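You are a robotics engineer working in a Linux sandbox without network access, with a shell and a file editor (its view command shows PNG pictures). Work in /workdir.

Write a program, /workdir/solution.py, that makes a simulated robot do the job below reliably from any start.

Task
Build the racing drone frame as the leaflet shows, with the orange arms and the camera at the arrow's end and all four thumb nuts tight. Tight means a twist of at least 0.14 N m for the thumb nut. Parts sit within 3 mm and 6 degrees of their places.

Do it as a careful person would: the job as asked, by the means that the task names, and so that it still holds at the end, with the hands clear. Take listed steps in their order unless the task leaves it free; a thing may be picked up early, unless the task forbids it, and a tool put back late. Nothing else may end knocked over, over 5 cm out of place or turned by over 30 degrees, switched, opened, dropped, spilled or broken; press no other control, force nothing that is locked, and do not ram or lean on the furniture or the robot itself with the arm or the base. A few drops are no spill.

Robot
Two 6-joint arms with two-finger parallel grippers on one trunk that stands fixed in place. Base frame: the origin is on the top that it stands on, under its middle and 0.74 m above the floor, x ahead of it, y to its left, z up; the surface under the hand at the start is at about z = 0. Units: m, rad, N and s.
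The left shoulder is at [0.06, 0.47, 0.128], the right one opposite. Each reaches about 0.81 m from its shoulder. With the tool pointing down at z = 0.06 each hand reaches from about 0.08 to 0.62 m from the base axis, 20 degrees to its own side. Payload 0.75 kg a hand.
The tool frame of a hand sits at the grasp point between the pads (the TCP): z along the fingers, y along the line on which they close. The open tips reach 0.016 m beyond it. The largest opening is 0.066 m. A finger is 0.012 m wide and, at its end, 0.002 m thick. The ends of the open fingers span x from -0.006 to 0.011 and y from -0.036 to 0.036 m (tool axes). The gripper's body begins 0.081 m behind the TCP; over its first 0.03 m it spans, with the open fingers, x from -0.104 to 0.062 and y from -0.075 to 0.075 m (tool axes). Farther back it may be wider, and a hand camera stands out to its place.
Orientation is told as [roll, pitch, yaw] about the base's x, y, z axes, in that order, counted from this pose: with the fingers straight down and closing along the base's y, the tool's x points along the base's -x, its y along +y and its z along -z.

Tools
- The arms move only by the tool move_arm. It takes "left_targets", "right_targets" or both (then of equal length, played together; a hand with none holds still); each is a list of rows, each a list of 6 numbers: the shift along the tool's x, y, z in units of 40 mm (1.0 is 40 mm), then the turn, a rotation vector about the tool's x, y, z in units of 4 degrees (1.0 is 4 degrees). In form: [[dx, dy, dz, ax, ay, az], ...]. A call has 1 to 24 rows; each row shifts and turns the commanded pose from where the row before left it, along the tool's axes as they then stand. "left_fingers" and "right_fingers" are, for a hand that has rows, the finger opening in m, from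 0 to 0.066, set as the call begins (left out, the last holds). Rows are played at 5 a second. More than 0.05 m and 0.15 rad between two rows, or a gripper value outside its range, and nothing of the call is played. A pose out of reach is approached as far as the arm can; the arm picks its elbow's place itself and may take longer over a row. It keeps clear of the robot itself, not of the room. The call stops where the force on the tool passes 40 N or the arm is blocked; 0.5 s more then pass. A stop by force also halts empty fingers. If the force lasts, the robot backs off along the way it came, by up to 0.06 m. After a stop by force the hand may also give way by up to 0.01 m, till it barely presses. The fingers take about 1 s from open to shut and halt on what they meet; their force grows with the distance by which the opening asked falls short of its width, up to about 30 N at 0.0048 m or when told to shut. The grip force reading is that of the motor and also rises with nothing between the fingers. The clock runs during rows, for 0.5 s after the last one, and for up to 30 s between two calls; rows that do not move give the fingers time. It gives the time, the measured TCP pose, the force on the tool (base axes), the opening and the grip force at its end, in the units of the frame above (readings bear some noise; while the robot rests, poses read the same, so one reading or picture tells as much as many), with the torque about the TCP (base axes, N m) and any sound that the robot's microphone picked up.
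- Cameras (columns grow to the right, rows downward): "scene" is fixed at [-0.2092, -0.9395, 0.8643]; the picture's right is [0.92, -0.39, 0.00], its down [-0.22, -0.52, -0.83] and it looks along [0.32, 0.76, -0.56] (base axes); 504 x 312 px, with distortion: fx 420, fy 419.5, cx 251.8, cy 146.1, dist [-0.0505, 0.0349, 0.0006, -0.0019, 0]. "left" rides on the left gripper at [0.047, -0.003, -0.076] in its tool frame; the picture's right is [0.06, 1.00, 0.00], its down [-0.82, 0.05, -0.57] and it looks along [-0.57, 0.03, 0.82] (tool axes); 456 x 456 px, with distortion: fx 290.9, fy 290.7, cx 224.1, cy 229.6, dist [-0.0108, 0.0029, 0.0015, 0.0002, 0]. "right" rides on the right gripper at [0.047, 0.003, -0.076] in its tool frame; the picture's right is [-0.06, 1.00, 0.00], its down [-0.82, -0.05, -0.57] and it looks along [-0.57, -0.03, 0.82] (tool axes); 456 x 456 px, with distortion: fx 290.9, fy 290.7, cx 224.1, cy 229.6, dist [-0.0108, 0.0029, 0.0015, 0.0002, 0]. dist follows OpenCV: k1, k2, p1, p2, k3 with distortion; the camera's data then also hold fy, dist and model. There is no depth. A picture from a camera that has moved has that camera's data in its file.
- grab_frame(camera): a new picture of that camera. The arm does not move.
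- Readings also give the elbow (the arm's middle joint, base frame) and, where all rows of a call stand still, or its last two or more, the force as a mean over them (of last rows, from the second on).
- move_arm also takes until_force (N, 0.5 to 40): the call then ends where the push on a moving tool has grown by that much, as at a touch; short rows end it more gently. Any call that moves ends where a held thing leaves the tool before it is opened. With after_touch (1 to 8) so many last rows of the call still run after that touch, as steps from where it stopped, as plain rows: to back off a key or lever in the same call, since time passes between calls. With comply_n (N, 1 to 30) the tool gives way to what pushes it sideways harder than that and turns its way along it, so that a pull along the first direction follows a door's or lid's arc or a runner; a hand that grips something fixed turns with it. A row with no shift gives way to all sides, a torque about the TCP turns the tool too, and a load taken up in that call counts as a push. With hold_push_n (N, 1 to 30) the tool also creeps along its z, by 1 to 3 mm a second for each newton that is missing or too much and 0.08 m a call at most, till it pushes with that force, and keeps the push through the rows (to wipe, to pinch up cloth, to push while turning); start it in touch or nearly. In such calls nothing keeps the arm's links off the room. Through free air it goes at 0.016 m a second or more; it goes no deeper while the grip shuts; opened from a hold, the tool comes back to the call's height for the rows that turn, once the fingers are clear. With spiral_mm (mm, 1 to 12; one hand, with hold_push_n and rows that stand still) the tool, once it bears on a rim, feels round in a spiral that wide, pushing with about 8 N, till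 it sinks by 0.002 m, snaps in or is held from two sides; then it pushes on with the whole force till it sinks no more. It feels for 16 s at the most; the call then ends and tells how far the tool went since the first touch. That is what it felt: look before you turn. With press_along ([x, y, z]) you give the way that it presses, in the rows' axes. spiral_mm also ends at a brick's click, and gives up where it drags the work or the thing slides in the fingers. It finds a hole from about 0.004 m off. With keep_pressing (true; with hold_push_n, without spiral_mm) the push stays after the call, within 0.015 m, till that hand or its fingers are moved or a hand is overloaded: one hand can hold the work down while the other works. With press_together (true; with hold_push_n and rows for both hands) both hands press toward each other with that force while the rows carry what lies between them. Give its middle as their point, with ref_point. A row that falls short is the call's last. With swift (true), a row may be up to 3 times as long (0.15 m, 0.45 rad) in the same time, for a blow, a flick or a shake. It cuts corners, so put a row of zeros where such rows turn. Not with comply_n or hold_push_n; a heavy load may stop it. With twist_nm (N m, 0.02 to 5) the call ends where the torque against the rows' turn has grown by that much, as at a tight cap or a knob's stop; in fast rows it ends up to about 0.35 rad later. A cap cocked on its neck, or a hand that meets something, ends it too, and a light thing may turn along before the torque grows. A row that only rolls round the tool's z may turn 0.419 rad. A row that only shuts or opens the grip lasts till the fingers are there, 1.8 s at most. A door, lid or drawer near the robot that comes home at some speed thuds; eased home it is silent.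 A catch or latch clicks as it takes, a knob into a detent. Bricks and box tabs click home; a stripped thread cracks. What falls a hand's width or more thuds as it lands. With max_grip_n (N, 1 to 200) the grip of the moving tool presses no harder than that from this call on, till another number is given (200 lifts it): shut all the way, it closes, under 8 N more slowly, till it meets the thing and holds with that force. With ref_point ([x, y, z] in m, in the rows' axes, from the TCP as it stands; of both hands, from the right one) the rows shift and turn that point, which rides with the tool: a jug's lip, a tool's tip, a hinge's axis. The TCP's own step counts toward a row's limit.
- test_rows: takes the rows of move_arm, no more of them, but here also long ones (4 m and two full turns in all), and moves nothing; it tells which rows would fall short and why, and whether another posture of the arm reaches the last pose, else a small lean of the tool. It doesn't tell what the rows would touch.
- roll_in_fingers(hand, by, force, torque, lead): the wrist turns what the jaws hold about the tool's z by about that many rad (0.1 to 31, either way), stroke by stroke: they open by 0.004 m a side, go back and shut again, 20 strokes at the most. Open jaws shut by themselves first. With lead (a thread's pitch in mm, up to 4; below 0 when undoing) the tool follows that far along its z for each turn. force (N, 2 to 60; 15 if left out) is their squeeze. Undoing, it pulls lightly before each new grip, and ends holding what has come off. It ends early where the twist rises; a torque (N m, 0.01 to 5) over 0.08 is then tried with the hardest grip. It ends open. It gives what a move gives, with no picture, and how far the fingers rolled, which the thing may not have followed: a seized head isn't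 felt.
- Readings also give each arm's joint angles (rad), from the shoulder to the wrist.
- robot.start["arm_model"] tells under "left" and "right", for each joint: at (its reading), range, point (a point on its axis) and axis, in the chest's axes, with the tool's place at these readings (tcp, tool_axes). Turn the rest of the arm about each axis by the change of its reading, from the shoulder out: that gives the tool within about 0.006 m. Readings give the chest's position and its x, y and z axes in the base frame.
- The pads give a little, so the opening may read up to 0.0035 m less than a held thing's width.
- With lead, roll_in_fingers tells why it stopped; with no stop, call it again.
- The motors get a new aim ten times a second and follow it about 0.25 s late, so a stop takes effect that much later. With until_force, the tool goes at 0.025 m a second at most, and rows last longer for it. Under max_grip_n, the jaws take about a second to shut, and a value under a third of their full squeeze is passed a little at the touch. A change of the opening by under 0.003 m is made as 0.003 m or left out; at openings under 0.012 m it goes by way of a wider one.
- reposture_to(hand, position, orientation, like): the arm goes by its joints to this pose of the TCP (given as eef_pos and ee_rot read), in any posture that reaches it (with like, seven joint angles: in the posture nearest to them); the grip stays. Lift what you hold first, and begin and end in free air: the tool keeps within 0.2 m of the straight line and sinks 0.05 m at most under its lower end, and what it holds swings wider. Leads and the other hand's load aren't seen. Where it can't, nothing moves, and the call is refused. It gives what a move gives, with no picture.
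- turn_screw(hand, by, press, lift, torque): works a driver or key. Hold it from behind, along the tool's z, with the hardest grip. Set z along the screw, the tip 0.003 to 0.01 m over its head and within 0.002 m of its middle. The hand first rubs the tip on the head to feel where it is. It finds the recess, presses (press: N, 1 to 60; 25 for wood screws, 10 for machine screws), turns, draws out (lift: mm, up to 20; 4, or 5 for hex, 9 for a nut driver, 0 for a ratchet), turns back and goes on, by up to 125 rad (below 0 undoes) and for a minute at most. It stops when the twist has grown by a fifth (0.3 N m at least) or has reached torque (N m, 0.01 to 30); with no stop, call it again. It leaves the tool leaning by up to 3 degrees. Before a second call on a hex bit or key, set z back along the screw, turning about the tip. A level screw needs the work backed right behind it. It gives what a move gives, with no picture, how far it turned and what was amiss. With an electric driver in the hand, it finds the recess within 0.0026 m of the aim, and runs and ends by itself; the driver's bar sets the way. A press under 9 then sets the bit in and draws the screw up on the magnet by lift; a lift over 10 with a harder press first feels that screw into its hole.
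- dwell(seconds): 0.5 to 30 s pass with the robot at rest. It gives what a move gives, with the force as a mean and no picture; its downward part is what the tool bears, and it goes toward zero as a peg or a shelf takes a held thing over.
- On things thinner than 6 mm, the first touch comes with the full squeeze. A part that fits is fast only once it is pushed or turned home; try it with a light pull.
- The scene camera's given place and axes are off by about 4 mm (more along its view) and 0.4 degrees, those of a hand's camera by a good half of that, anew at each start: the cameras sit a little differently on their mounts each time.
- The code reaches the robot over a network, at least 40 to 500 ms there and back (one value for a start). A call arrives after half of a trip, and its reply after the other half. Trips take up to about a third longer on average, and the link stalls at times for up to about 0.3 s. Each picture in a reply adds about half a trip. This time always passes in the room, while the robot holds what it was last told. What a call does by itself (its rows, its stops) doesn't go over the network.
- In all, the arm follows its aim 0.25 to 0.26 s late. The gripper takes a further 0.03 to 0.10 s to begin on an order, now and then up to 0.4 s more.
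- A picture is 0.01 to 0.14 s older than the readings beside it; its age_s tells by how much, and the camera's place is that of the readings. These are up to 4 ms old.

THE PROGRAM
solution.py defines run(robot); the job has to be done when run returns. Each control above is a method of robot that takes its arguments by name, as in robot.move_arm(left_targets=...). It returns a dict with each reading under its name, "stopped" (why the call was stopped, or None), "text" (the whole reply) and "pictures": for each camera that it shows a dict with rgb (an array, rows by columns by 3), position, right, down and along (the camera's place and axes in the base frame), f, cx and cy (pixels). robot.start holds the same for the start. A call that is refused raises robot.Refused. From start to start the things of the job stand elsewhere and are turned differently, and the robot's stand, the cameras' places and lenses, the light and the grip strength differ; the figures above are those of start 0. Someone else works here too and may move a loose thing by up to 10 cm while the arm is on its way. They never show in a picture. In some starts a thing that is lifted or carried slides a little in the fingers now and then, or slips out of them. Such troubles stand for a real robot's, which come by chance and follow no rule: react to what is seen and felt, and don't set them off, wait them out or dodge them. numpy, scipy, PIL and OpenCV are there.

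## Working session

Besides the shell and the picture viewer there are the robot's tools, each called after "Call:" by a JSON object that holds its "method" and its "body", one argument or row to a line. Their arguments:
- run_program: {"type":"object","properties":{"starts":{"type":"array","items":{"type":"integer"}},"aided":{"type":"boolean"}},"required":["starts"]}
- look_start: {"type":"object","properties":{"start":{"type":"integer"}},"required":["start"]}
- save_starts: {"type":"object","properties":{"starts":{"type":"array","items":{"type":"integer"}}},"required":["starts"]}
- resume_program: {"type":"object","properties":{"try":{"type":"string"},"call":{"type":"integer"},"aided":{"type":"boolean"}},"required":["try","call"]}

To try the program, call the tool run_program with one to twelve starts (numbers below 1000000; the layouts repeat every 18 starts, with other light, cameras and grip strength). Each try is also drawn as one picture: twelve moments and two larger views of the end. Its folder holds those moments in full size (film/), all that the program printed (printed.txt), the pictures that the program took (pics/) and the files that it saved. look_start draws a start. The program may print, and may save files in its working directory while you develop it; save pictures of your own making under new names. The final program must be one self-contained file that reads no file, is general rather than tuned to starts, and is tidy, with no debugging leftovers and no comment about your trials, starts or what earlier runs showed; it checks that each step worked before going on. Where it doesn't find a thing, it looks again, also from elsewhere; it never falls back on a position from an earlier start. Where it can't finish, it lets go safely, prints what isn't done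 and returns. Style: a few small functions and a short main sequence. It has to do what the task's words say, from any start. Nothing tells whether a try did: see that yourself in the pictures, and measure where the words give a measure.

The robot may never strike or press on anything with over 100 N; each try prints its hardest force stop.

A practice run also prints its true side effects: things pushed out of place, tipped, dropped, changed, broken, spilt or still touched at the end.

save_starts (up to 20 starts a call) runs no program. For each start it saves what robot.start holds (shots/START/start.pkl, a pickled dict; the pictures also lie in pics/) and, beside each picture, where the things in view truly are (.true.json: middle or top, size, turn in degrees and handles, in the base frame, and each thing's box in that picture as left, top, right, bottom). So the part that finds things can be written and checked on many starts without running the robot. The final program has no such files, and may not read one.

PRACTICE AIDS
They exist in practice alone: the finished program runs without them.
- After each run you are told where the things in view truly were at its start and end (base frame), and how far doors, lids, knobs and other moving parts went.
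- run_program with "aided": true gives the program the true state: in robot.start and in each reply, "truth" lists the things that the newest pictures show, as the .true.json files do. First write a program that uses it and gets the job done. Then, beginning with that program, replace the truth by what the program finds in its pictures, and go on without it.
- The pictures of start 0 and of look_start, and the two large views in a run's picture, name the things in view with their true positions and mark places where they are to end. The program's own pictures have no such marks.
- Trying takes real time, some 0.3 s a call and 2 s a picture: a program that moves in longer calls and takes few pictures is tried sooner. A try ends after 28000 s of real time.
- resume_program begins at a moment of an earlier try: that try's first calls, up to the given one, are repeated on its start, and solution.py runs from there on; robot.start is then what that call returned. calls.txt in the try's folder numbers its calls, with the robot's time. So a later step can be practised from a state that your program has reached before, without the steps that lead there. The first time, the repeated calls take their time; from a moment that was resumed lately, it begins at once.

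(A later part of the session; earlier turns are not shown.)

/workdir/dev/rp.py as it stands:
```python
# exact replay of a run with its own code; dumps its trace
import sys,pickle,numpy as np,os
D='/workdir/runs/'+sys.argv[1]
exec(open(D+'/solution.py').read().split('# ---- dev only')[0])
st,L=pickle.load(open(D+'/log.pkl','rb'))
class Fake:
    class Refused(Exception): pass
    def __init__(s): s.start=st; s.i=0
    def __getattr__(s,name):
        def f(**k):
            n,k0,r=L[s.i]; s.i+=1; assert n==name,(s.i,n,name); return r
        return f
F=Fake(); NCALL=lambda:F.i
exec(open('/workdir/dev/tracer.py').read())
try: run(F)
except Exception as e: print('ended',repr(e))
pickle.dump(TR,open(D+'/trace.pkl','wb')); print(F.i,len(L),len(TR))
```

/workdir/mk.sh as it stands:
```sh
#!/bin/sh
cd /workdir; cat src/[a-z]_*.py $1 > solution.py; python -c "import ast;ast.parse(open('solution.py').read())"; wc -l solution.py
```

```bash
cd /workdir; ./mk.sh dev/wrap.py; rm -rf /tmp/src_031; cp -r src /tmp/src_031; sleep 200; cat /tmp/s1.txt /tmp/s2.txt | grep "0.65\|1.3," | cut -c1-260
```

```text
1799 solution.py
030_start161 (0.65, 0.65, 0.65) [] [] minq 0.85 mat 61440 foreign 55453
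030_start162 (0.65, 0.65, 0.65) [] [] minq 0.85 mat 63646 foreign 56053
030_start162 (1.3, 1.3, 1.3) [('missed', 'white arm', [396.0, 287.0]), ('missed', 'thumb nut', [155.0, -167.0])] [('white arm', [0.0, 0.0], 0.0), ('thumb nut', [393.0, 271.0], 0.71)] minq 0.00 mat 64089 foreign 55513
```

Call:
{"method": "run_program", "body": {
  "starts": [160,1107,1099,1060,1109,1026,1031,1047,1106,1115,1007,1102],
  "aided": true
}}

```text
start 160: the program ran to its end; ended at 1683 s after 1096 calls; force stops 0; side effects: none; picture: runs/037_start160/film.png
truly, at the start (base frame, m): bottom plate middle [0.445, -0.218, 0.025], turned 157.0 degrees; motor arm middle [0.19, 0.146, 0.021], turned 116.0 degrees; motor arm middle [0.319, 0.255, 0.021], turned -105.0 degrees; motor arm middle [0.39, 0.252, 0.021], turned -90.0 degrees; motor arm middle [0.455, 0.22, 0.021], turned 78.0 degrees; camera deck middle [0.401, -0.036, 0.011], turned -37.0 degrees; top plate middle [0.211, -0.02, 0.008], turned -60.0 degrees; spacer middle [0.176, -0.418, 0.012], turned -36.0 degrees; spacer middle [0.316, -0.14, 0.012], turned 153.0 degrees; spacer middle [0.468, -0.361, 0.012], turned 93.0 degrees; spacer middle [0.14, -0.256, 0.012], turned 77.0 degrees; thumb nut middle [0.079, -0.214, 0.007], turned -154.0 degrees; thumb nut middle [0.293, -0.329, 0.007], turned -129.0 degrees; thumb nut middle [0.329, -0.186, 0.007], turned -129.0 degrees; thumb nut middle [0.306, -0.282, 0.007], turned -104.0 degrees; push-on propeller middle [0.303, -0.435, 0.008], turned -95.0 degrees
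truly, at the end (base frame, m): bottom plate middle [0.217, -0.007, 0.025], turned 81.0 degrees; motor arm middle [0.249, -0.067, 0.023], turned -52.0 degrees; motor arm middle [0.265, 0.042, 0.023], turned 37.0 degrees; motor arm middle [0.137, -0.051, 0.023], turned -144.0 degrees; motor arm middle [0.154, 0.059, 0.023], turned 127.0 degrees; camera deck middle [0.21, -0.006, 0.024], turned 82.0 degrees; top plate middle [0.201, -0.005, 0.048], turned 172.0 degrees; spacer middle [0.174, 0.032, 0.028], turned 49.0 degrees; spacer middle [0.238, 0.023, 0.028], turned -55.0 degrees; thumb nut middle [0.237, 0.023, 0.049], turned 74.0 degrees; thumb nut middle [0.228, -0.041, 0.049], turned 125.0 degrees; thumb nut middle [0.174, 0.032, 0.049], turned -82.0 degrees; thumb nut middle [0.164, -0.031, 0.049], turned 63.0 degrees; push-on propeller middle [0.245, -0.435, 0.008], turned -84.0 degrees; push-on propeller middle [0.303, -0.435, 0.008], turned -95.0 degrees; propeller duct middle [0.286, -0.55, 0.013], turned -90.0 degrees
Trying again: stopped in row 1 (left hand): the held thing left the tool; the commanded pose is now the measured one.
Trying again: the spacer seems to lie where no hand can take it.
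The frame is built and its four thumb nuts are tight.
calls 1096 pics 237 real 3356 cpu 274

start 1107: the program ran to its end; ended at 1421 s after 1036 calls; force stops 0; side effects: none; picture: runs/037_start1107/film.png
truly, at the start (base frame, m): bottom plate middle [0.276, 0.148, 0.025], turned -85.0 degrees; motor arm middle [0.217, 0.287, 0.021], turned 70.0 degrees; motor arm middle [0.312, 0.329, 0.021], turned -102.0 degrees; motor arm middle [0.39, 0.229, 0.021], turned -97.0 degrees; motor arm middle [0.464, 0.319, 0.021], turned 109.0 degrees; camera deck middle [0.415, 0.088, 0.011], turned 92.0 degrees; top plate middle [0.327, -0.071, 0.008], turned 143.0 degrees; spacer middle [0.493, -0.137, 0.012], turned -1.0 degrees; spacer middle [0.308, -0.282, 0.012], turned -148.0 degrees; spacer middle [0.244, -0.139, 0.012], turned -29.0 degrees; spacer middle [0.107, -0.166, 0.012], turned -153.0 degrees; thumb nut middle [0.356, -0.182, 0.007], turned -69.0 degrees; thumb nut middle [0.203, -0.273, 0.007], turned -99.0 degrees; thumb nut middle [0.424, -0.156, 0.007], turned -81.0 degrees; thumb nut middle [0.303, -0.166, 0.007], turned -70.0 degrees; push-on propeller middle [0.361, -0.385, 0.008], turned -98.0 degrees
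truly, at the end (base frame, m): bottom plate middle [0.203, 0.027, 0.025], turned -100.0 degrees; motor arm middle [0.154, -0.021, 0.023], turned -145.0 degrees; motor arm middle [0.174, 0.089, 0.023], turned 125.0 degrees; motor arm middle [0.284, 0.07, 0.023], turned 36.0 degrees; motor arm middle [0.265, -0.041, 0.023], turned -54.0 degrees; camera deck middle [0.21, 0.026, 0.024], turned -100.0 degrees; top plate middle [0.219, 0.025, 0.048], turned 170.0 degrees; spacer middle [0.193, 0.062, 0.028], turned -123.0 degrees; spacer middle [0.257, 0.051, 0.028], turned 5.0 degrees; thumb nut middle [0.256, 0.05, 0.049], turned 160.0 degrees; thumb nut middle [0.182, -0.001, 0.049], turned -90.0 degrees; thumb nut middle [0.245, -0.013, 0.049], turned 53.0 degrees; thumb nut middle [0.193, 0.062, 0.049], turned -143.0 degrees; propeller duct middle [0.286, -0.5, 0.013], turned -90.0 degrees; push-on propeller middle [0.245, -0.385, 0.008], turned -84.0 degrees; push-on propeller middle [0.303, -0.385, 0.008], turned -95.0 degrees
The frame is built and its four thumb nuts are tight.
calls 1036 pics 224 real 3091 cpu 248

start 1099: the program ran to its end; ended at 1491 s after 1099 calls; force stops 0; side effects: none; picture: runs/037_start1099/film.png
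truly, at the start (base frame, m): bottom plate middle [0.351, 0.052, 0.025], turned 106.0 degrees; motor arm middle [0.127, 0.271, 0.021], turned 104.0 degrees; motor arm middle [0.243, 0.266, 0.021], turned -75.0 degrees; motor arm middle [0.337, 0.27, 0.021], turned -108.0 degrees; motor arm middle [0.416, 0.331, 0.021], turned 90.0 degrees; camera deck middle [0.374, -0.121, 0.011], turned -55.0 degrees; top plate middle [0.119, 0.078, 0.008], turned -107.0 degrees; spacer middle [0.204, -0.029, 0.012], turned 34.0 degrees; spacer middle [0.143, -0.054, 0.012], turned 11.0 degrees; spacer middle [0.231, 0.102, 0.012], turned -12.0 degrees; spacer middle [0.208, -0.111, 0.012], turned -121.0 degrees; thumb nut middle [0.133, -0.242, 0.007], turned 37.0 degrees; thumb nut middle [0.22, -0.17, 0.007], turned -106.0 degrees; thumb nut middle [0.268, -0.235, 0.007], turned -66.0 degrees; thumb nut middle [0.33, -0.228, 0.007], turned -70.0 degrees; racing frame leaflet middle [0.546, 0.186, 0.133], turned -90.0 degrees
truly, at the end (base frame, m): bottom plate middle [0.234, 0.008, 0.025], turned 76.0 degrees; motor arm middle [0.259, -0.056, 0.023], turned -59.0 degrees; motor arm middle [0.287, 0.053, 0.023], turned 31.0 degrees; motor arm middle [0.151, -0.029, 0.023], turned -149.0 degrees; motor arm middle [0.179, 0.08, 0.023], turned 121.0 degrees; camera deck middle [0.228, 0.01, 0.024], turned 76.0 degrees; top plate middle [0.219, 0.012, 0.048], turned 166.0 degrees; spacer middle [0.196, 0.051, 0.028], turned -59.0 degrees; spacer middle [0.18, -0.011, 0.028], turned 124.0 degrees; thumb nut middle [0.258, 0.035, 0.049], turned 4.0 degrees; thumb nut middle [0.18, -0.011, 0.049], turned 38.0 degrees; thumb nut middle [0.242, -0.027, 0.049], turned 67.0 degrees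; thumb nut middle [0.196, 0.051, 0.049], turned -82.0 degrees; propeller duct middle [0.236, -0.45, 0.013], turned -90.0 degrees; propeller duct middle [0.364, -0.45, 0.013], turned -90.0 degrees; push-on propeller middle [0.253, -0.335, 0.008], turned -95.0 degrees
Trying again: the spacer is not where it should be.
The frame is built and its four thumb nuts are tight.
calls 1099 pics 239 real 3177 cpu 274

start 1060: the program ran to its end; ended at 1832 s after 1089 calls; force stops 0; side effects: none; picture: runs/037_start1060/film.png
truly, at the start (base frame, m): bottom plate middle [0.445, -0.218, 0.025], turned 157.0 degrees; motor arm middle [0.19, 0.146, 0.021], turned 116.0 degrees; motor arm middle [0.319, 0.255, 0.021], turned -105.0 degrees; motor arm middle [0.39, 0.252, 0.021], turned -90.0 degrees; motor arm middle [0.455, 0.22, 0.021], turned 78.0 degrees; camera deck middle [0.401, -0.036, 0.011], turned -37.0 degrees; top plate middle [0.211, -0.02, 0.008], turned -60.0 degrees; spacer middle [0.176, -0.418, 0.012], turned -36.0 degrees; spacer middle [0.316, -0.14, 0.012], turned 153.0 degrees; spacer middle [0.468, -0.361, 0.012], turned 93.0 degrees; spacer middle [0.14, -0.256, 0.012], turned 77.0 degrees; thumb nut middle [0.079, -0.214, 0.007], turned -154.0 degrees; thumb nut middle [0.293, -0.329, 0.007], turned -129.0 degrees; thumb nut middle [0.329, -0.186, 0.007], turned -129.0 degrees; thumb nut middle [0.306, -0.282, 0.007], turned -104.0 degrees; push-on propeller middle [0.303, -0.435, 0.008], turned -95.0 degrees
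truly, at the end (base frame, m): bottom plate middle [0.22, 0.008, 0.025], turned 84.0 degrees; motor arm middle [0.253, -0.052, 0.023], turned -50.0 degrees; motor arm middle [0.266, 0.059, 0.023], turned 39.0 degrees; motor arm middle [0.142, -0.04, 0.023], turned -141.0 degrees; motor arm middle [0.154, 0.072, 0.023], turned 129.0 degrees; camera deck middle [0.213, 0.009, 0.024], turned 84.0 degrees; top plate middle [0.203, 0.01, 0.048], turned 174.0 degrees; spacer middle [0.175, 0.046, 0.028], turned 75.0 degrees; thumb nut middle [0.239, 0.038, 0.049], turned -180.0 degrees; thumb nut middle [0.232, -0.025, 0.049], turned 13.0 degrees; thumb nut middle [0.175, 0.045, 0.049], turned -76.0 degrees; thumb nut middle [0.168, -0.018, 0.049], turned 58.0 degrees; push-on propeller middle [0.245, -0.435, 0.008], turned -84.0 degrees; push-on propeller middle [0.303, -0.435, 0.008], turned -95.0 degrees; propeller duct middle [0.286, -0.55, 0.013], turned -90.0 degrees; push-on propeller middle [0.361, -0.435, 0.008], turned -98.0 degrees
Trying again: the spacer seems to lie where no hand can take it.
The frame is built and its four thumb nuts are tight.
calls 1089 pics 236 real 3497 cpu 259

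start 1109: the program ran to its end; ended at 1738 s after 1130 calls; force stops 0; side effects: none; picture: runs/037_start1109/film.png
truly, at the start (base frame, m): bottom plate middle [0.376, 0.178, 0.025], turned 113.0 degrees; motor arm middle [0.197, 0.315, 0.021], turned 108.0 degrees; motor arm middle [0.269, 0.376, 0.021], turned -97.0 degrees; motor arm middle [0.35, 0.384, 0.021], turned -101.0 degrees; motor arm middle [0.445, 0.4, 0.021], turned 121.0 degrees; camera deck middle [0.309, -0.053, 0.011], turned -166.0 degrees; top plate middle [0.201, 0.101, 0.008], turned -136.0 degrees; spacer middle [0.404, 0.072, 0.012], turned 115.0 degrees; spacer middle [0.185, -0.278, 0.012], turned -70.0 degrees; spacer middle [0.462, 0.081, 0.012], turned -150.0 degrees; spacer middle [0.474, 0.122, 0.012], turned 67.0 degrees; thumb nut middle [0.193, -0.056, 0.007], turned 96.0 degrees; thumb nut middle [0.25, -0.165, 0.007], turned -95.0 degrees; thumb nut middle [0.428, -0.108, 0.007], turned -73.0 degrees; thumb nut middle [0.494, -0.115, 0.007], turned -71.0 degrees; push-on propeller middle [0.303, -0.285, 0.008], turned -95.0 degrees
truly, at the end (base frame, m): bottom plate middle [0.216, 0.008, 0.025], turned 77.0 degrees; motor arm middle [0.242, -0.055, 0.023], turned -59.0 degrees; motor arm middle [0.267, 0.055, 0.023], turned 33.0 degrees; motor arm middle [0.134, -0.031, 0.023], turned -146.0 degrees; motor arm middle [0.159, 0.08, 0.023], turned 121.0 degrees; camera deck middle [0.209, 0.01, 0.024], turned 77.0 degrees; top plate middle [0.2, 0.012, 0.048], turned 167.0 degrees; spacer middle [0.238, 0.036, 0.028], turned -173.0 degrees; spacer middle [0.176, 0.051, 0.028], turned -118.0 degrees; thumb nut middle [0.177, 0.051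, 0.049], turned 96.0 degrees; thumb nut middle [0.239, 0.036, 0.049], turned 121.0 degrees; thumb nut middle [0.224, -0.027, 0.049], turned 76.0 degrees; thumb nut middle [0.162, -0.012, 0.049], turned -42.0 degrees; propeller duct middle [0.286, -0.4, 0.013], turned -90.0 degrees; ducted drone frame middle [0.365, -0.585, 0.016], turned -90.0 degrees; propeller duct middle [0.414, -0.4, 0.013], turned -90.0 degrees
Trying again: the fingers do not get to their place.
The frame is built and its four thumb nuts are tight.
calls 1130 pics 240 real 3375 cpu 280

start 1026: the program ran to its end; ended at 1574 s after 1091 calls; force stops 0; side effects: none; picture: runs/037_start1026/film.png
truly, at the start (base frame, m): bottom plate middle [0.113, 0.211, 0.025], turned -11.0 degrees; motor arm middle [0.209, 0.285, 0.021], turned 86.0 degrees; motor arm middle [0.282, 0.319, 0.021], turned -92.0 degrees; motor arm middle [0.336, 0.325, 0.021], turned -95.0 degrees; motor arm middle [0.395, 0.321, 0.021], turned 92.0 degrees; camera deck middle [0.33, 0.119, 0.011], turned 147.0 degrees; top plate middle [0.176, 0.032, 0.008], turned 46.0 degrees; spacer middle [0.465, -0.285, 0.012], turned -144.0 degrees; spacer middle [0.372, -0.208, 0.012], turned 68.0 degrees; spacer middle [0.11, -0.155, 0.012], turned 154.0 degrees; spacer middle [0.16, -0.132, 0.012], turned 109.0 degrees; thumb nut middle [0.155, -0.167, 0.007], turned -90.0 degrees; thumb nut middle [0.329, -0.207, 0.007], turned -123.0 degrees; thumb nut middle [0.329, -0.25, 0.007], turned -89.0 degrees; thumb nut middle [0.4, -0.165, 0.007], turned -113.0 degrees; racing frame leaflet middle [0.604, 0.063, 0.133], turned -92.0 degrees
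truly, at the end (base frame, m): bottom plate middle [0.214, -0.011, 0.025], turned -4.0 degrees; motor arm middle [0.156, -0.047, 0.023], turned -138.0 degrees; motor arm middle [0.267, -0.055, 0.023], turned -48.0 degrees; motor arm middle [0.163, 0.065, 0.023], turned 131.0 degrees; motor arm middle [0.275, 0.057, 0.023], turned 41.0 degrees; camera deck middle [0.215, -0.004, 0.024], turned -4.0 degrees; top plate middle [0.216, 0.005, 0.048], turned 86.0 degrees; spacer middle [0.245, -0.029, 0.028], turned 130.0 degrees; spacer middle [0.181, -0.025, 0.028], turned -117.0 degrees; thumb nut middle [0.245, -0.029, 0.049], turned 77.0 degrees; thumb nut middle [0.185, 0.039, 0.049], turned -131.0 degrees; thumb nut middle [0.181, -0.025, 0.049], turned -32.0 degrees; thumb nut middle [0.249, 0.035, 0.049], turned 96.0 degrees; propeller duct middle [0.286, -0.5, 0.013], turned -90.0 degrees; push-on propeller middle [0.245, -0.385, 0.008], turned -84.0 degrees; push-on propeller middle [0.303, -0.385, 0.008], turned -95.0 degrees
Trying again: stopped in row 7 (left hand): the held thing left the tool; the commanded pose is now the measured one.
Trying again: the thumb nut is being moved.
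Trying again: the thumb nut is not where it should be.
The frame is built and its four thumb nuts are tight.
calls 1091 pics 240 real 3220 cpu 269

start 1031: the program ran to its end; ended at 1975 s after 1130 calls; force stops 0; side effects: none; picture: runs/037_start1031/film.png
truly, at the start (base frame, m): bottom plate middle [0.284, 0.022, 0.025], turned 83.0 degrees; motor arm middle [0.133, 0.198, 0.021], turned 113.0 degrees; motor arm middle [0.225, 0.205, 0.021], turned -102.0 degrees; motor arm middle [0.318, 0.258, 0.021], turned -83.0 degrees; motor arm middle [0.394, 0.159, 0.021], turned 99.0 degrees; camera deck middle [0.228, -0.128, 0.011], turned -116.0 degrees; top plate middle [0.043, -0.235, 0.008], turned 0.0 degrees; spacer middle [0.343, -0.186, 0.012], turned 76.0 degrees; spacer middle [0.137, -0.084, 0.012], turned 161.0 degrees; spacer middle [0.39, -0.127, 0.012], turned -71.0 degrees; spacer middle [0.115, -0.15, 0.012], turned 62.0 degrees; thumb nut middle [0.315, -0.261, 0.007], turned -112.0 degrees; thumb nut middle [0.164, -0.268, 0.007], turned -112.0 degrees; thumb nut middle [0.227, -0.227, 0.007], turned -98.0 degrees; thumb nut middle [0.36, -0.235, 0.007], turned -130.0 degrees; racing frame leaflet middle [0.535, 0.032, 0.133], turned -89.0 degrees
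truly, at the end (base frame, m): bottom plate middle [0.23, 0.018, 0.025], turned 87.0 degrees; motor arm middle [0.267, -0.04, 0.023], turned -47.0 degrees; motor arm middle [0.273, 0.071, 0.023], turned 41.0 degrees; motor arm middle [0.156, -0.035, 0.023], turned -137.0 degrees; motor arm middle [0.161, 0.077, 0.023], turned 132.0 degrees; camera deck middle [0.222, 0.018, 0.024], turned 87.0 degrees; top plate middle [0.214, 0.019, 0.048], turned 177.0 degrees; spacer middle [0.248, 0.049, 0.028], turned 12.0 degrees; thumb nut middle [0.18, -0.012, 0.049], turned 74.0 degrees; thumb nut middle [0.247, 0.049, 0.049], turned -150.0 degrees; thumb nut middle [0.244, -0.015, 0.049], turned 121.0 degrees; thumb nut middle [0.184, 0.052, 0.049], turned -135.0 degrees; push-on propeller middle [0.253, -0.435, 0.008], turned -95.0 degrees; push-on propeller middle [0.195, -0.435, 0.008], turned -84.0 degrees; push-on propeller middle [0.311, -0.435, 0.008], turned -98.0 degrees; propeller duct middle [0.236, -0.55, 0.013], turned -90.0 degrees
Trying again: the spacer is not where it should be.
The frame is built and its four thumb nuts are tight.
calls 1130 pics 251 real 3669 cpu 297

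start 1047: the program ran to its end; ended at 2506 s after 1536 calls; force stops 0; side effects: none; picture: runs/037_start1047/film.png
truly, at the start (base frame, m): bottom plate middle [0.366, 0.285, 0.025], turned -103.0 degrees; motor arm middle [0.153, 0.32, 0.021], turned 93.0 degrees; motor arm middle [0.282, 0.429, 0.021], turned -93.0 degrees; motor arm middle [0.357, 0.422, 0.021], turned -95.0 degrees; motor arm middle [0.417, 0.477, 0.021], turned 93.0 degrees; camera deck middle [0.248, 0.164, 0.011], turned 95.0 degrees; top plate middle [0.4, 0.12, 0.008], turned 140.0 degrees; spacer middle [0.225, 0.017, 0.012], turned 144.0 degrees; spacer middle [0.275, -0.141, 0.012], turned -39.0 degrees; spacer middle [0.111, 0.077, 0.012], turned -76.0 degrees; spacer middle [0.142, -0.043, 0.012], turned -72.0 degrees; thumb nut middle [0.227, -0.057, 0.007], turned -79.0 degrees; thumb nut middle [0.346, -0.154, 0.007], turned -89.0 degrees; thumb nut middle [0.469, -0.027, 0.007], turned -107.0 degrees; thumb nut middle [0.36, 0.023, 0.007], turned -97.0 degrees; push-on propeller middle [0.303, -0.235, 0.008], turned -95.0 degrees
truly, at the end (base frame, m): bottom plate middle [0.193, -0.001, 0.025], turned -98.0 degrees; motor arm middle [0.161, 0.06, 0.023], turned 127.0 degrees; motor arm middle [0.146, -0.051, 0.023], turned -143.0 degrees; motor arm middle [0.272, 0.045, 0.023], turned 38.0 degrees; motor arm middle [0.257, -0.067, 0.023], turned -53.0 degrees; camera deck middle [0.2, -0.002, 0.024], turned -98.0 degrees; top plate middle [0.209, -0.002, 0.048], turned -8.0 degrees; spacer middle [0.182, 0.033, 0.028], turned -102.0 degrees; thumb nut middle [0.182, 0.033, 0.049], turned 1.0 degrees; thumb nut middle [0.173, -0.03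, 0.049], turned -38.0 degrees; thumb nut middle [0.236, -0.039, 0.049], turned 152.0 degrees; thumb nut middle [0.245, 0.024, 0.049], turned -93.0 degrees; propeller duct middle [0.286, -0.35, 0.013], turned -90.0 degrees; ducted drone frame middle [0.365, -0.535, 0.016], turned -90.0 degrees; propeller duct middle [0.414, -0.35, 0.013], turned -90.0 degrees; push-on propeller middle [0.245, -0.235, 0.008], turned -84.0 degrees
Trying again: the spacer is not where it should be.
Trying again: no hand can bring the spacer to its seat.
Trying again: no hand can bring the spacer to its seat.
Trying again: no hand can bring the spacer to its seat.
Trying again: no hand can bring the spacer to its seat.
The frame is built and its four thumb nuts are tight.
calls 1536 pics 367 real 4409 cpu 868

start 1106: the program ran to its end; ended at 1904 s after 1089 calls; force stops 0; side effects: none; picture: runs/037_start1106/film.png
truly, at the start (base frame, m): bottom plate middle [0.18, -0.051, 0.025], turned 56.0 degrees; motor arm middle [0.127, 0.187, 0.021], turned 101.0 degrees; motor arm middle [0.217, 0.249, 0.021], turned -65.0 degrees; motor arm middle [0.333, 0.261, 0.021], turned -65.0 degrees; motor arm middle [0.42, 0.207, 0.021], turned 86.0 degrees; camera deck middle [0.268, -0.2, 0.011], turned 81.0 degrees; top plate middle [0.325, 0.053, 0.008], turned 84.0 degrees; spacer middle [0.302, -0.019, 0.012], turned 53.0 degrees; spacer middle [0.337, -0.089, 0.012], turned 179.0 degrees; spacer middle [0.057, -0.088, 0.012], turned -152.0 degrees; spacer middle [0.437, -0.284, 0.012], turned -143.0 degrees; thumb nut middle [0.122, -0.224, 0.007], turned -84.0 degrees; thumb nut middle [0.238, -0.353, 0.007], turned -95.0 degrees; thumb nut middle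 [0.208, -0.285, 0.007], turned -62.0 degrees; thumb nut middle [0.317, -0.324, 0.007], turned -114.0 degrees; racing frame leaflet middle [0.577, -0.003, 0.133], turned -90.0 degrees
truly, at the end (base frame, m): bottom plate middle [0.208, -0.007, 0.025], turned 74.0 degrees; motor arm middle [0.232, -0.071, 0.023], turned -60.0 degrees; motor arm middle [0.261, 0.038, 0.023], turned 31.0 degrees; motor arm middle [0.125, -0.042, 0.023], turned -149.0 degrees; motor arm middle [0.154, 0.066, 0.023], turned 120.0 degrees; camera deck middle [0.202, -0.005, 0.024], turned 74.0 degrees; top plate middle [0.193, -0.003, 0.048], turned -15.0 degrees; spacer middle [0.171, 0.037, 0.028], turned -30.0 degrees; spacer middle [0.233, 0.02, 0.028], turned -137.0 degrees; thumb nut middle [0.154, -0.025, 0.049], turned -45.0 degrees; thumb nut middle [0.232, 0.02, 0.049], turned 118.0 degrees; thumb nut middle [0.215, -0.042, 0.049], turned 110.0 degrees; thumb nut middle [0.171, 0.037, 0.049], turned -38.0 degrees; push-on propeller middle [0.253, -0.435, 0.008], turned -95.0 degrees; push-on propeller middle [0.195, -0.435, 0.008], turned -84.0 degrees; propeller duct middle [0.236, -0.55, 0.013], turned -90.0 degrees
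The frame is built and its four thumb nuts are tight.
calls 1089 pics 236 real 3459 cpu 258

start 1115: the program ran to its end; ended at 1671 s after 1107 calls; force stops 0; side effects: none; picture: runs/037_start1115/film.png
truly, at the start (base frame, m): bottom plate middle [0.333, 0.083, 0.025], turned 122.0 degrees; motor arm middle [0.189, 0.222, 0.021], turned 79.0 degrees; motor arm middle [0.276, 0.236, 0.021], turned -106.0 degrees; motor arm middle [0.368, 0.289, 0.021], turned -103.0 degrees; motor arm middle [0.483, 0.268, 0.021], turned 96.0 degrees; camera deck middle [0.47, 0.111, 0.011], turned 177.0 degrees; top plate middle [0.247, -0.125, 0.008], turned -137.0 degrees; spacer middle [0.485, -0.009, 0.012], turned -10.0 degrees; spacer middle [0.436, -0.103, 0.012], turned -87.0 degrees; spacer middle [0.288, -0.244, 0.012], turned -105.0 degrees; spacer middle [0.279, -0.012, 0.012], turned -137.0 degrees; thumb nut middle [0.118, -0.188, 0.007], turned -104.0 degrees; thumb nut middle [0.44, -0.176, 0.007], turned -91.0 degrees; thumb nut middle [0.427, -0.269, 0.007], turned -88.0 degrees; thumb nut middle [0.369, -0.122, 0.007], turned 13.0 degrees; racing frame leaflet middle [0.63, -0.008, 0.133], turned -90.0 degrees
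truly, at the end (base frame, m): bottom plate middle [0.225, 0.014, 0.025], turned 85.0 degrees; motor arm middle [0.26, -0.045, 0.023], turned -49.0 degrees; motor arm middle [0.269, 0.067, 0.023], turned 41.0 degrees; motor arm middle [0.148, -0.034, 0.023], turned -141.0 degrees; motor arm middle [0.159, 0.077, 0.023], turned 130.0 degrees; camera deck middle [0.218, 0.015, 0.024], turned 85.0 degrees; top plate middle [0.209, 0.016, 0.048], turned 175.0 degrees; spacer middle [0.238, -0.019, 0.028], turned 177.0 degrees; spacer middle [0.244, 0.045, 0.028], turned -132.0 degrees; thumb nut middle [0.244, 0.045, 0.049], turned 170.0 degrees; thumb nut middle [0.18, 0.051, 0.049], turned 6.0 degrees; thumb nut middle [0.238, -0.019, 0.049], turned -166.0 degrees; thumb nut middle [0.174, -0.013, 0.049], turned 39.0 degrees; propeller duct middle [0.286, -0.5, 0.013], turned -90.0 degrees; push-on propeller middle [0.245, -0.385, 0.008], turned -84.0 degrees; push-on propeller middle [0.303, -0.385, 0.008], turned -95.0 degrees
The frame is built and its four thumb nuts are tight.
calls 1107 pics 227 real 3350 cpu 253

start 1007: the program ran to its end; ended at 1440 s after 1112 calls; force stops 0; side effects: none; picture: runs/037_start1007/film.png
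truly, at the start (base frame, m): bottom plate middle [0.333, 0.083, 0.025], turned 122.0 degrees; motor arm middle [0.189, 0.222, 0.021], turned 79.0 degrees; motor arm middle [0.276, 0.236, 0.021], turned -106.0 degrees; motor arm middle [0.368, 0.289, 0.021], turned -103.0 degrees; motor arm middle [0.483, 0.268, 0.021], turned 96.0 degrees; camera deck middle [0.47, 0.111, 0.011], turned 177.0 degrees; top plate middle [0.247, -0.125, 0.008], turned -137.0 degrees; spacer middle [0.485, -0.009, 0.012], turned -10.0 degrees; spacer middle [0.436, -0.103, 0.012], turned -87.0 degrees; spacer middle [0.288, -0.244, 0.012], turned -105.0 degrees; spacer middle [0.279, -0.012, 0.012], turned -137.0 degrees; thumb nut middle [0.118, -0.188, 0.007], turned -104.0 degrees; thumb nut middle [0.44, -0.176, 0.007], turned -91.0 degrees; thumb nut middle [0.369, -0.122, 0.007], turned 13.0 degrees; racing frame leaflet middle [0.63, -0.008, 0.133], turned -90.0 degrees; push-on propeller middle [0.303, -0.385, 0.008], turned -95.0 degrees
truly, at the end (base frame, m): bottom plate middle [0.233, 0.022, 0.025], turned 83.0 degrees; motor arm middle [0.266, -0.038, 0.023], turned -51.0 degrees; motor arm middle [0.28, 0.073, 0.023], turned 37.0 degrees; motor arm middle [0.155, -0.024, 0.023], turned -142.0 degrees; motor arm middle [0.168, 0.087, 0.023], turned 128.0 degrees; camera deck middle [0.226, 0.023, 0.024], turned 82.0 degrees; top plate middle [0.217, 0.024, 0.048], turned 173.0 degrees; thumb nut middle [0.253, 0.052, 0.049], turned -104.0 degrees; thumb nut middle [0.189, 0.06, 0.049], turned -160.0 degrees; thumb nut middle [0.245, -0.011, 0.049], turned 76.0 degrees; thumb nut middle [0.181, -0.003, 0.049], turned 31.0 degrees; propeller duct middle [0.286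, -0.5, 0.013], turned -90.0 degrees; push-on propeller middle [0.245, -0.385, 0.008], turned -84.0 degrees; push-on propeller middle [0.303, -0.385, 0.008], turned -95.0 degrees; push-on propeller middle [0.361, -0.385, 0.008], turned -98.0 degrees; propeller duct middle [0.414, -0.5, 0.013], turned -90.0 degrees
The frame is built and its four thumb nuts are tight.
calls 1112 pics 236 real 3047 cpu 254

start 1102: the program ran to its end; ended at 2029 s after 1164 calls; force stops 0; side effects: none; picture: runs/037_start1102/film.png
truly, at the start (base frame, m): bottom plate middle [0.261, 0.053, 0.025], turned -145.0 degrees; motor arm middle [0.184, 0.238, 0.021], turned 81.0 degrees; motor arm middle [0.325, 0.251, 0.021], turned -99.0 degrees; motor arm middle [0.395, 0.234, 0.021], turned -90.0 degrees; motor arm middle [0.473, 0.217, 0.021], turned 70.0 degrees; camera deck middle [0.425, 0.025, 0.011], turned -136.0 degrees; top plate middle [0.192, -0.127, 0.008], turned 15.0 degrees; spacer middle [0.289, -0.078, 0.012], turned -125.0 degrees; spacer middle [0.499, -0.074, 0.012], turned 124.0 degrees; spacer middle [0.36, -0.127, 0.012], turned -174.0 degrees; spacer middle [0.593, -0.289, 0.012], turned -46.0 degrees; thumb nut middle [0.163, -0.304, 0.007], turned 136.0 degrees; thumb nut middle [0.242, -0.291, 0.007], turned -69.0 degrees; thumb nut middle [0.373, -0.296, 0.007], turned -87.0 degrees; thumb nut middle [0.388, -0.254, 0.007], turned -110.0 degrees; push-on propeller middle [0.303, -0.435, 0.008], turned -95.0 degrees
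truly, at the end (base frame, m): bottom plate middle [0.193, 0.024, 0.025], turned 170.0 degrees; motor arm middle [0.145, 0.073, 0.023], turned 126.0 degrees; motor arm middle [0.255, 0.055, 0.023], turned 37.0 degrees; motor arm middle [0.237, -0.056, 0.023], turned -53.0 degrees; motor arm middle [0.125, -0.038, 0.023], turned -144.0 degrees; camera deck middle [0.192, 0.017, 0.024], turned 170.0 degrees; top plate middle [0.19, 0.008, 0.048], turned -99.0 degrees; spacer middle [0.164, 0.045, 0.028], turned -160.0 degrees; thumb nut middle [0.153, -0.018, 0.049], turned 153.0 degrees; thumb nut middle [0.216, -0.028, 0.049], turned -63.0 degrees; thumb nut middle [0.164, 0.045, 0.049], turned -104.0 degrees; thumb nut middle [0.227, 0.035, 0.049], turned -162.0 degrees; push-on propeller middle [0.245, -0.435, 0.008], turned -84.0 degrees; push-on propeller middle [0.303, -0.435, 0.008], turned -95.0 degrees; propeller duct middle [0.286, -0.55, 0.013], turned -90.0 degrees; push-on propeller middle [0.361, -0.435, 0.008], turned -98.0 degrees
Trying again: the thumb nut is not where it should be.
The frame is built and its four thumb nuts are tight.
calls 1164 pics 245 real 3660 cpu 280
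```

```bash
cd /workdir; export OMP_NUM_THREADS=1 OPENBLAS_NUM_THREADS=1; (python dev/rp.py 037_start1047 > /tmp/rp1.txt 2>&1 &); grep -n "> park\|> pick\|! \|seek\|fit_part\|choose_site\|> put" runs/037_start1047/events.txt | awk '$2>=230' | cut -c1-200 | sed -n '1,48p'
```

```text
164: 260 > fit_part  white arm (-32.0 32.0 4.0|0.00 0.00 2.36)
165: 260 > pick  plan(white arm#3 left at (415.0 447.8 0.7|0.04 -0.03 1.62) grasp (29.0 0.0 17.5|0.00 3.14 0.00) goal (233.2 -31.7 4.4|-0.00 -0.00 -0.76))
189: 287 > fit_part  camera deck (0.0 0.0 13.0|0.00 0.00 0.00)
190: 287 > pick  plan(camera deck#5 left at (237.0 167.4 -0.7|0.00 -0.00 0.08) grasp (0.0 0.0 23.0|-3.14 0.00 0.00) goal (201.2 -1.2 13.4|-0.00 0.00 -3.12))
213: 316 > fit_part  spacer (32.0 32.0 16.0|0.00 0.00 0.79)
214: 316 > pick  plan(spacer#6 left at (294.3 0.1 0.0|-0.00 -0.00 0.00) grasp (0.0 0.0 27.0|0.00 3.14 0.00) goal (169.9 -33.4 16.4|0.00 -0.00 -1.93))
240: 343 > fit_part  spacer (32.0 -32.0 16.0|0.00 0.00 -0.79)
241: 343 > pick  plan(spacer#7 right at (220.3 -124.1 -0.1|0.00 -0.00 -0.00) grasp (0.0 0.0 27.0|0.00 3.14 0.00) goal (167.6 30.6 16.3|-0.00 -0.00 1.98))
267: 372 > fit_part  spacer (-32.0 -32.0 16.0|-0.00 -0.00 -2.36)
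268: 372 > pick  plan(spacer#9 right at (273.8 -136.7 0.0|-0.00 0.00 0.01) grasp (0.0 0.0 27.0|0.00 3.14 0.00) goal (232.0 31.7 16.4|0.00 -0.00 0.80))
294: 404 > fit_part  spacer (-32.0 32.0 16.0|0.00 0.00 2.36)
295: 404 > park  [spacer#8]
296: 404 > pick  plan(spacer#8 right at (284.8 -41.7 6.2|-1.65 0.84 1.66) grasp (-13.0 0.0 13.0|0.00 1.57 0.00) goal (228.5 -108.5 6.0|-1.76 0.73 1.76))
301: 413 > put  right spacer#8 (228.5 -108.5 6.0|-1.76 0.73 1.76)
305: 420 > park  [spacer#8]
306: 420 > pick  plan(spacer#8 right at (227.9 -107.9 6.1|-1.74 0.75 1.74) grasp (-13.0 0.0 13.0|0.00 1.57 0.00) goal (228.5 -108.5 6.0|-1.76 0.73 1.76))
311: 430 > put  right spacer#8 (228.5 -108.5 6.0|-1.76 0.73 1.76)
315: 437 > park  [spacer#8]
316: 437 > pick  plan(spacer#8 right at (229.2 -107.8 6.1|-1.76 0.73 1.76) grasp (-13.0 0.0 13.0|0.00 1.57 0.00) goal (228.5 -108.5 6.0|-1.76 0.73 1.76))
321: 447 > put  right spacer#8 (228.5 -108.5 6.0|-1.76 0.73 1.76)
325: 455 > park  [spacer#8]
326: 455 > pick  plan(spacer#8 right at (228.0 -107.8 6.0|-1.75 0.74 1.75) grasp (-13.0 0.0 13.0|0.00 1.57 0.00) goal (228.5 -108.5 6.0|-1.76 0.73 1.76))
331: 465 > put  right spacer#8 (228.5 -108.5 6.0|-1.76 0.73 1.76)
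335: 472 > park  [spacer#8]
336: 472 > pick  plan(spacer#8 right at (228.2 -107.3 6.1|-1.75 0.74 1.75) grasp (-13.0 0.0 13.0|0.00 1.57 0.00) goal (228.5 -108.5 6.0|-1.76 0.73 1.76))
341: 481 > put  right spacer#8 (228.5 -108.5 6.0|-1.76 0.73 1.76)
345: 488 ! fit_part no hand can bring the spacer to its seat
347: 490 > fit_part  spacer (-32.0 32.0 16.0|0.00 0.00 2.36)
348: 490 > park  [spacer#8]
349: 490 > pick  plan(spacer#8 right at (228.6 -108.5 6.1|-1.74 0.75 1.74) grasp (-13.0 0.0 13.0|0.00 1.57 0.00) goal (228.5 -108.5 6.0|-1.76 0.73 1.76))
354: 499 > put  right spacer#8 (228.5 -108.5 6.0|-1.76 0.73 1.76)
358: 508 > park  [spacer#8]
359: 508 > pick  plan(spacer#8 right at (228.6 -108.0 6.0|-1.76 0.73 1.76) grasp (-13.0 0.0 13.0|0.00 1.57 0.00) goal (228.5 -108.5 6.0|-1.76 0.73 1.76))
364: 517 > put  right spacer#8 (228.5 -108.5 6.0|-1.76 0.73 1.76)
368: 524 > park  [spacer#8]
369: 524 > pick  plan(spacer#8 right at (228.1 -107.3 6.0|-1.75 0.74 1.75) grasp (-13.0 0.0 13.0|0.00 1.57 0.00) goal (228.5 -108.5 6.0|-1.76 0.73 1.76))
374: 533 > put  right spacer#8 (228.5 -108.5 6.0|-1.76 0.73 1.76)
378: 540 > park  [spacer#8]
379: 540 > pick  plan(spacer#8 right at (228.4 -107.7 6.0|-1.75 0.74 1.75) grasp (-13.0 0.0 13.0|0.00 1.57 0.00) goal (228.5 -108.5 6.0|-1.76 0.73 1.76))
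384: 550 > put  right spacer#8 (228.5 -108.5 6.0|-1.76 0.73 1.76)
388: 557 > park  [spacer#8]
389: 557 > pick  plan(spacer#8 right at (229.2 -108.0 6.0|-1.76 0.73 1.76) grasp (-13.0 0.0 13.0|0.00 1.57 0.00) goal (228.5 -108.5 6.0|-1.76 0.73 1.76))
394: 566 > put  right spacer#8 (228.5 -108.5 6.0|-1.76 0.73 1.76)
398: 573 ! fit_part no hand can bring the spacer to its seat
400: 575 > fit_part  spacer (-32.0 32.0 16.0|0.00 0.00 2.36)
401: 575 > park  [spacer#8]
402: 575 > pick  plan(spacer#8 right at (229.0 -107.6 6.1|-1.75 0.74 1.75) grasp (-13.0 0.0 13.0|0.00 1.57 0.00) goal (228.5 -108.5 6.0|-1.76 0.73 1.76))
407: 584 > put  right spacer#8 (228.5 -108.5 6.0|-1.76 0.73 1.76)
```

```bash
cd /workdir; export OMP_NUM_THREADS=1 OPENBLAS_NUM_THREADS=1; grep -n "spacer#8\|! \|seek\|choose_site" runs/037_start1047/events.txt | grep -v " see \|let_go" | awk '$2<404 || $2>735' | cut -c1-220 | grep -v "scan" | head -40; cat dev/tt.py | head -12 | cut -c1-200; python dev/tt.py 037_start1047 spacer 26 410 2>&1 | cut -c1-200 | tail -25
```

```text
11:  28 seek right (169.7 0.6 191.2|-0.01 -2.89 0.00) lost: [white arm#4] found: []
12:  30 seek right (169.9 0.5 185.2|2.10 -2.05 0.29) lost: [white arm#4] found: []
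13:  33 seek left (181.8 59.6 246.6|1.89 -2.27 0.24) lost: [white arm#4] found: []
14:  36 seek right (176.6 -59.2 252.3|-1.89 -2.26 -0.26) lost: [white arm#4] found: []
15:  39 seek left (199.4 241.0 248.6|0.50 -2.85 0.06) lost: [white arm#4] found: []
16:  42 seek right (199.3 -241.0 252.3|-0.49 -2.86 -0.06) lost: [white arm#4] found: []
17:  45 seek left (200.5 239.3 247.1|2.29 -1.90 0.28) lost: [white arm#4] found: []
18:  48 seek right (198.5 -241.4 248.1|-2.28 -1.91 -0.29) lost: [white arm#4] found: []
19:  51 seek left (361.4 179.3 249.7|-0.98 -2.72 -0.14) lost: [white arm#4] found: []
20:  54 seek right (358.3 -176.3 252.6|1.00 -2.73 0.14) lost: [white arm#4] found: []
21:  57 seek left (360.3 182.7 248.6|1.00 -2.72 0.12) lost: [white arm#4] found: []
22:  60 seek right (356.9 -180.3 253.3|-1.00 -2.73 -0.13) lost: [white arm#4] found: []
23:  63 seek left (379.6 271.9 247.7|-2.26 -1.89 -0.30) lost: [white arm#4] found: []
24:  66 seek right (375.6 -268.8 253.7|2.27 -1.91 0.30) lost: [white arm#4] found: []
25:  69 seek left (379.2 272.7 250.1|-0.49 -2.84 -0.08) lost: [] found: [[white arm#4 (355.7 459.0 1.0|-0.03 -0.03 -1.65) 0.920]]
27:  69 < choose_site = (200.0 0.0 0.0|0.00 0.00 3.14)
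28:  69 > park  [spacer#6 spacer#7 spacer#8 thumb nut#14]
38:  85 > park  [spacer#7 spacer#8 thumb nut#14]
48: 103 > park  [spacer#8 thumb nut#14]
49: 103 > pick  plan(spacer#8 right at (224.1 20.7 0.1|-0.00 0.00 -0.00) grasp (0.0 0.0 27.0|0.00 3.14 0.00) goal (345.0 -50.0 0.0|0.00 0.00 0.00))
52: 107 ! pick the spacer is not where it should be
53: 107 ! park the spacer is not where it should be
54: 107 ! place_plate the spacer is not where it should be
56: 112 seek left (224.4 20.6 192.7|-0.00 -2.89 0.01) lost: [] found: [[spacer#8 (285.0 -42.4 6.0|-1.65 0.85 1.65) 0.940]]
58: 112 < choose_site = (200.0 0.0 0.0|0.00 0.00 3.14)
500: 737 > put  right spacer#8 (228.5 -108.5 6.0|-1.76 0.73 1.76)
504: 744 ! fit_part no hand can bring the spacer to its seat
507: 746 > park  [spacer#8]
508: 746 > pick  plan(spacer#8 right at (228.6 -107.8 6.0|-1.75 0.74 1.75) grasp (-10.2 0.0 21.1|0.00 2.24 0.00) goal (220.0 -125.0 0.0|0.00 0.00 0.79))
513: 756 > put  right spacer#8 (220.0 -125.0 0.0|0.00 0.00 0.79)
517: 764 > pick  plan(spacer#8 right at (221.7 -125.4 0.0|-0.00 -0.00 0.79) grasp (0.0 0.0 27.0|0.00 3.14 0.00) goal (235.1 -29.3 15.1|0.01 0.00 -0.74))
522: 775 > mount  plan(spacer#8 right at (222.8 -124.1 24.9|-0.02 0.01 -2.74) grasp (0.0 0.0 27.0|0.00 3.14 0.00) goal (235.1 -29.3 15.1|0.01 0.00 -0.74))
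525: 778 > thread_on  right spacer#8 (-32.0 32.0 16.0|0.00 -0.00 2.36)
532: 791 < thread_on right spacer#8 (-32.0 32.0 16.0|0.00 -0.00 2.36) = True
533: 791 > press_home  right spacer#8 (-32.0 32.0 16.0|0.00 -0.00 2.36)
534: 791      offset spacer#8 [-0.66  0.04 26.35 -0.    0.   -0.  ]
539: 798      offset spacer#8 [-1.55  0.43  1.19  0.01  0.01 -0.  ]
# true poses of a kind at pictures: tt.py RUN kind lo hi
from eng import *
run,kind,lo,hi=sys.argv[1:]; st,L=load(run); last=None
for i in range(int(lo),int(hi)):
    n,k,r=L[i]
    if n=='grab_frame':
        s=' | '.join('%s %s yaw %s tilt %s z %s'%(t['name'][:6],(np.array(t['centre'][:2])*1e3).round(),t['yaw'],t['tilt'],(np.array(t['foot_top_z'])*1e3).round()) for t in r['truth'] if any(x in t['n
        if s!=last: print(i+1,s)
        last=s
98 spacer [225.  17.] yaw 144.0 tilt 0 z [ 0. 24.] | spacer [ 275. -141.] yaw -39.0 tilt 0 z [ 0. 24.] | spacer [296.  -4.] yaw -122.0 tilt 0 z [ 0. 24.] | spacer [ 219. -125.] yaw -138.0 tilt 1 z [22
103 spacer [225.  17.] yaw 144.0 tilt 0 z [ 0. 24.] | spacer [ 275. -141.] yaw -39.0 tilt 0 z [ 0. 24.] | spacer [296.  -4.] yaw -122.0 tilt 0 z [ 0. 24.] | spacer [ 221. -129.] yaw -138.0 tilt 0 z [ 
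107 spacer [279. -36.] yaw -54.0 tilt 90 z [ 0. 12.] | spacer [ 275. -141.] yaw -39.0 tilt 0 z [ 0. 24.] | spacer [296.  -4.] yaw -122.0 tilt 0 z [ 0. 24.] | spacer [ 221. -129.] yaw -138.0 tilt 0 z [
325 spacer [279. -36.] yaw -54.0 tilt 90 z [ 0. 12.] | spacer [ 275. -141.] yaw -39.0 tilt 0 z [ 0. 24.] | spacer [296.  -2.] yaw -117.0 tilt 1 z [19. 44.] | spacer [ 221. -129.] yaw -138.0 tilt 0 z [
327 spacer [279. -36.] yaw -54.0 tilt 90 z [ 0. 12.] | spacer [ 275. -141.] yaw -39.0 tilt 0 z [ 0. 24.] | spacer [171. -35.] yaw -70.0 tilt 2 z [ 75. 100.] | spacer [ 221. -129.] yaw -138.0 tilt 0 z 
329 spacer [279. -36.] yaw -54.0 tilt 90 z [ 0. 12.] | spacer [ 275. -141.] yaw -39.0 tilt 0 z [ 0. 24.] | spacer [171. -40.] yaw -70.0 tilt 1 z [66. 90.] | spacer [ 221. -129.] yaw -138.0 tilt 0 z [ 
332 spacer [279. -36.] yaw -54.0 tilt 90 z [ 0. 12.] | spacer [ 275. -141.] yaw -39.0 tilt 0 z [ 0. 24.] | spacer [171. -38.] yaw -70.0 tilt 1 z [51. 75.] | spacer [ 221. -129.] yaw -138.0 tilt 0 z [ 
335 spacer [279. -36.] yaw -54.0 tilt 90 z [ 0. 12.] | spacer [ 275. -141.] yaw -39.0 tilt 0 z [ 0. 24.] | spacer [171. -38.] yaw -70.0 tilt 1 z [43. 67.] | spacer [ 221. -129.] yaw -138.0 tilt 0 z [ 
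337 spacer [279. -36.] yaw -54.0 tilt 90 z [ 0. 12.] | spacer [ 275. -141.] yaw -39.0 tilt 0 z [ 0. 24.] | spacer [171. -38.] yaw -70.0 tilt 2 z [24. 49.] | spacer [ 221. -129.] yaw -138.0 tilt 0 z [ 
340 spacer [279. -36.] yaw -54.0 tilt 90 z [ 0. 12.] | spacer [ 275. -141.] yaw -39.0 tilt 0 z [ 0. 24.] | spacer [171. -38.] yaw -70.0 tilt 1 z [16. 40.] | spacer [ 221. -129.] yaw -138.0 tilt 0 z [ 
343 spacer [279. -36.] yaw -54.0 tilt 90 z [ 0. 12.] | spacer [ 275. -141.] yaw -39.0 tilt 0 z [ 0. 24.] | spacer [171. -38.] yaw -69.0 tilt 0 z [16. 40.] | spacer [ 221. -129.] yaw -138.0 tilt 0 z [ 
354 spacer [279. -36.] yaw -54.0 tilt 90 z [ 0. 12.] | spacer [ 275. -141.] yaw -39.0 tilt 0 z [ 0. 24.] | spacer [171. -38.] yaw -69.0 tilt 0 z [16. 40.] | spacer [ 220. -130.] yaw -138.0 tilt 0 z [2
356 spacer [279. -36.] yaw -54.0 tilt 90 z [ 0. 12.] | spacer [ 275. -141.] yaw -39.0 tilt 0 z [ 0. 24.] | spacer [171. -38.] yaw -69.0 tilt 0 z [16. 40.] | spacer [172.  25.] yaw -92.0 tilt 1 z [ 85.
358 spacer [279. -36.] yaw -54.0 tilt 90 z [ 0. 12.] | spacer [ 275. -141.] yaw -39.0 tilt 0 z [ 0. 24.] | spacer [171. -38.] yaw -69.0 tilt 0 z [16. 40.] | spacer [169.  27.] yaw -92.0 tilt 1 z [58. 
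361 spacer [279. -36.] yaw -54.0 tilt 90 z [ 0. 12.] | spacer [ 275. -141.] yaw -39.0 tilt 0 z [ 0. 24.] | spacer [171. -38.] yaw -69.0 tilt 0 z [16. 40.] | spacer [169.  28.] yaw -92.0 tilt 1 z [52. 
364 spacer [279. -36.] yaw -54.0 tilt 90 z [ 0. 12.] | spacer [ 275. -141.] yaw -39.0 tilt 0 z [ 0. 24.] | spacer [171. -38.] yaw -70.0 tilt 0 z [16. 40.] | spacer [169.  27.] yaw -92.0 tilt 1 z [39. 
366 spacer [279. -36.] yaw -54.0 tilt 90 z [ 0. 12.] | spacer [ 275. -141.] yaw -39.0 tilt 0 z [ 0. 24.] | spacer [170. -37.] yaw -70.0 tilt 0 z [16. 40.] | spacer [169.  27.] yaw -92.0 tilt 1 z [21. 
369 spacer [279. -36.] yaw -54.0 tilt 90 z [ 0. 12.] | spacer [ 275. -141.] yaw -39.0 tilt 0 z [ 0. 24.] | spacer [170. -37.] yaw -70.0 tilt 0 z [16. 40.] | spacer [170.  28.] yaw -93.0 tilt 0 z [16. 
381 spacer [279. -36.] yaw -54.0 tilt 90 z [ 0. 12.] | spacer [ 274. -142.] yaw -46.0 tilt 0 z [24. 48.] | spacer [170. -37.] yaw -70.0 tilt 0 z [16. 40.] | spacer [170.  28.] yaw -93.0 tilt 0 z [16. 
383 spacer [279. -36.] yaw -54.0 tilt 90 z [ 0. 12.] | spacer [237.  25.] yaw -47.0 tilt 0 z [ 85. 109.] | spacer [170. -37.] yaw -70.0 tilt 0 z [16. 40.] | spacer [170.  28.] yaw -93.0 tilt 0 z [16. 
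385 spacer [279. -36.] yaw -54.0 tilt 90 z [ 0. 12.] | spacer [235.  28.] yaw -47.0 tilt 1 z [57. 81.] | spacer [170. -37.] yaw -70.0 tilt 0 z [16. 40.] | spacer [170.  28.] yaw -93.0 tilt 0 z [16. 40
388 spacer [279. -36.] yaw -54.0 tilt 90 z [ 0. 12.] | spacer [235.  30.] yaw -47.0 tilt 1 z [51. 75.] | spacer [170. -37.] yaw -70.0 tilt 0 z [16. 40.] | spacer [170.  28.] yaw -93.0 tilt 0 z [16. 40
394 spacer [279. -36.] yaw -54.0 tilt 90 z [ 0. 12.] | spacer [234.  29.] yaw -46.0 tilt 2 z [40. 65.] | spacer [171. -37.] yaw -70.0 tilt 0 z [16. 40.] | spacer [170.  28.] yaw -92.0 tilt 0 z [16. 40
396 spacer [279. -36.] yaw -54.0 tilt 90 z [ 0. 12.] | spacer [234.  29.] yaw -46.0 tilt 2 z [20. 45.] | spacer [171. -36.] yaw -69.0 tilt 0 z [16. 40.] | spacer [170.  28.] yaw -92.0 tilt 0 z [16. 40
401 spacer [279. -36.] yaw -54.0 tilt 90 z [ 0. 12.] | spacer [234.  31.] yaw -45.0 tilt 0 z [16. 40.] | spacer [172. -36.] yaw -69.0 tilt 0 z [16. 40.] | spacer [170.  28.] yaw -91.0 tilt 0 z [16. 40
```

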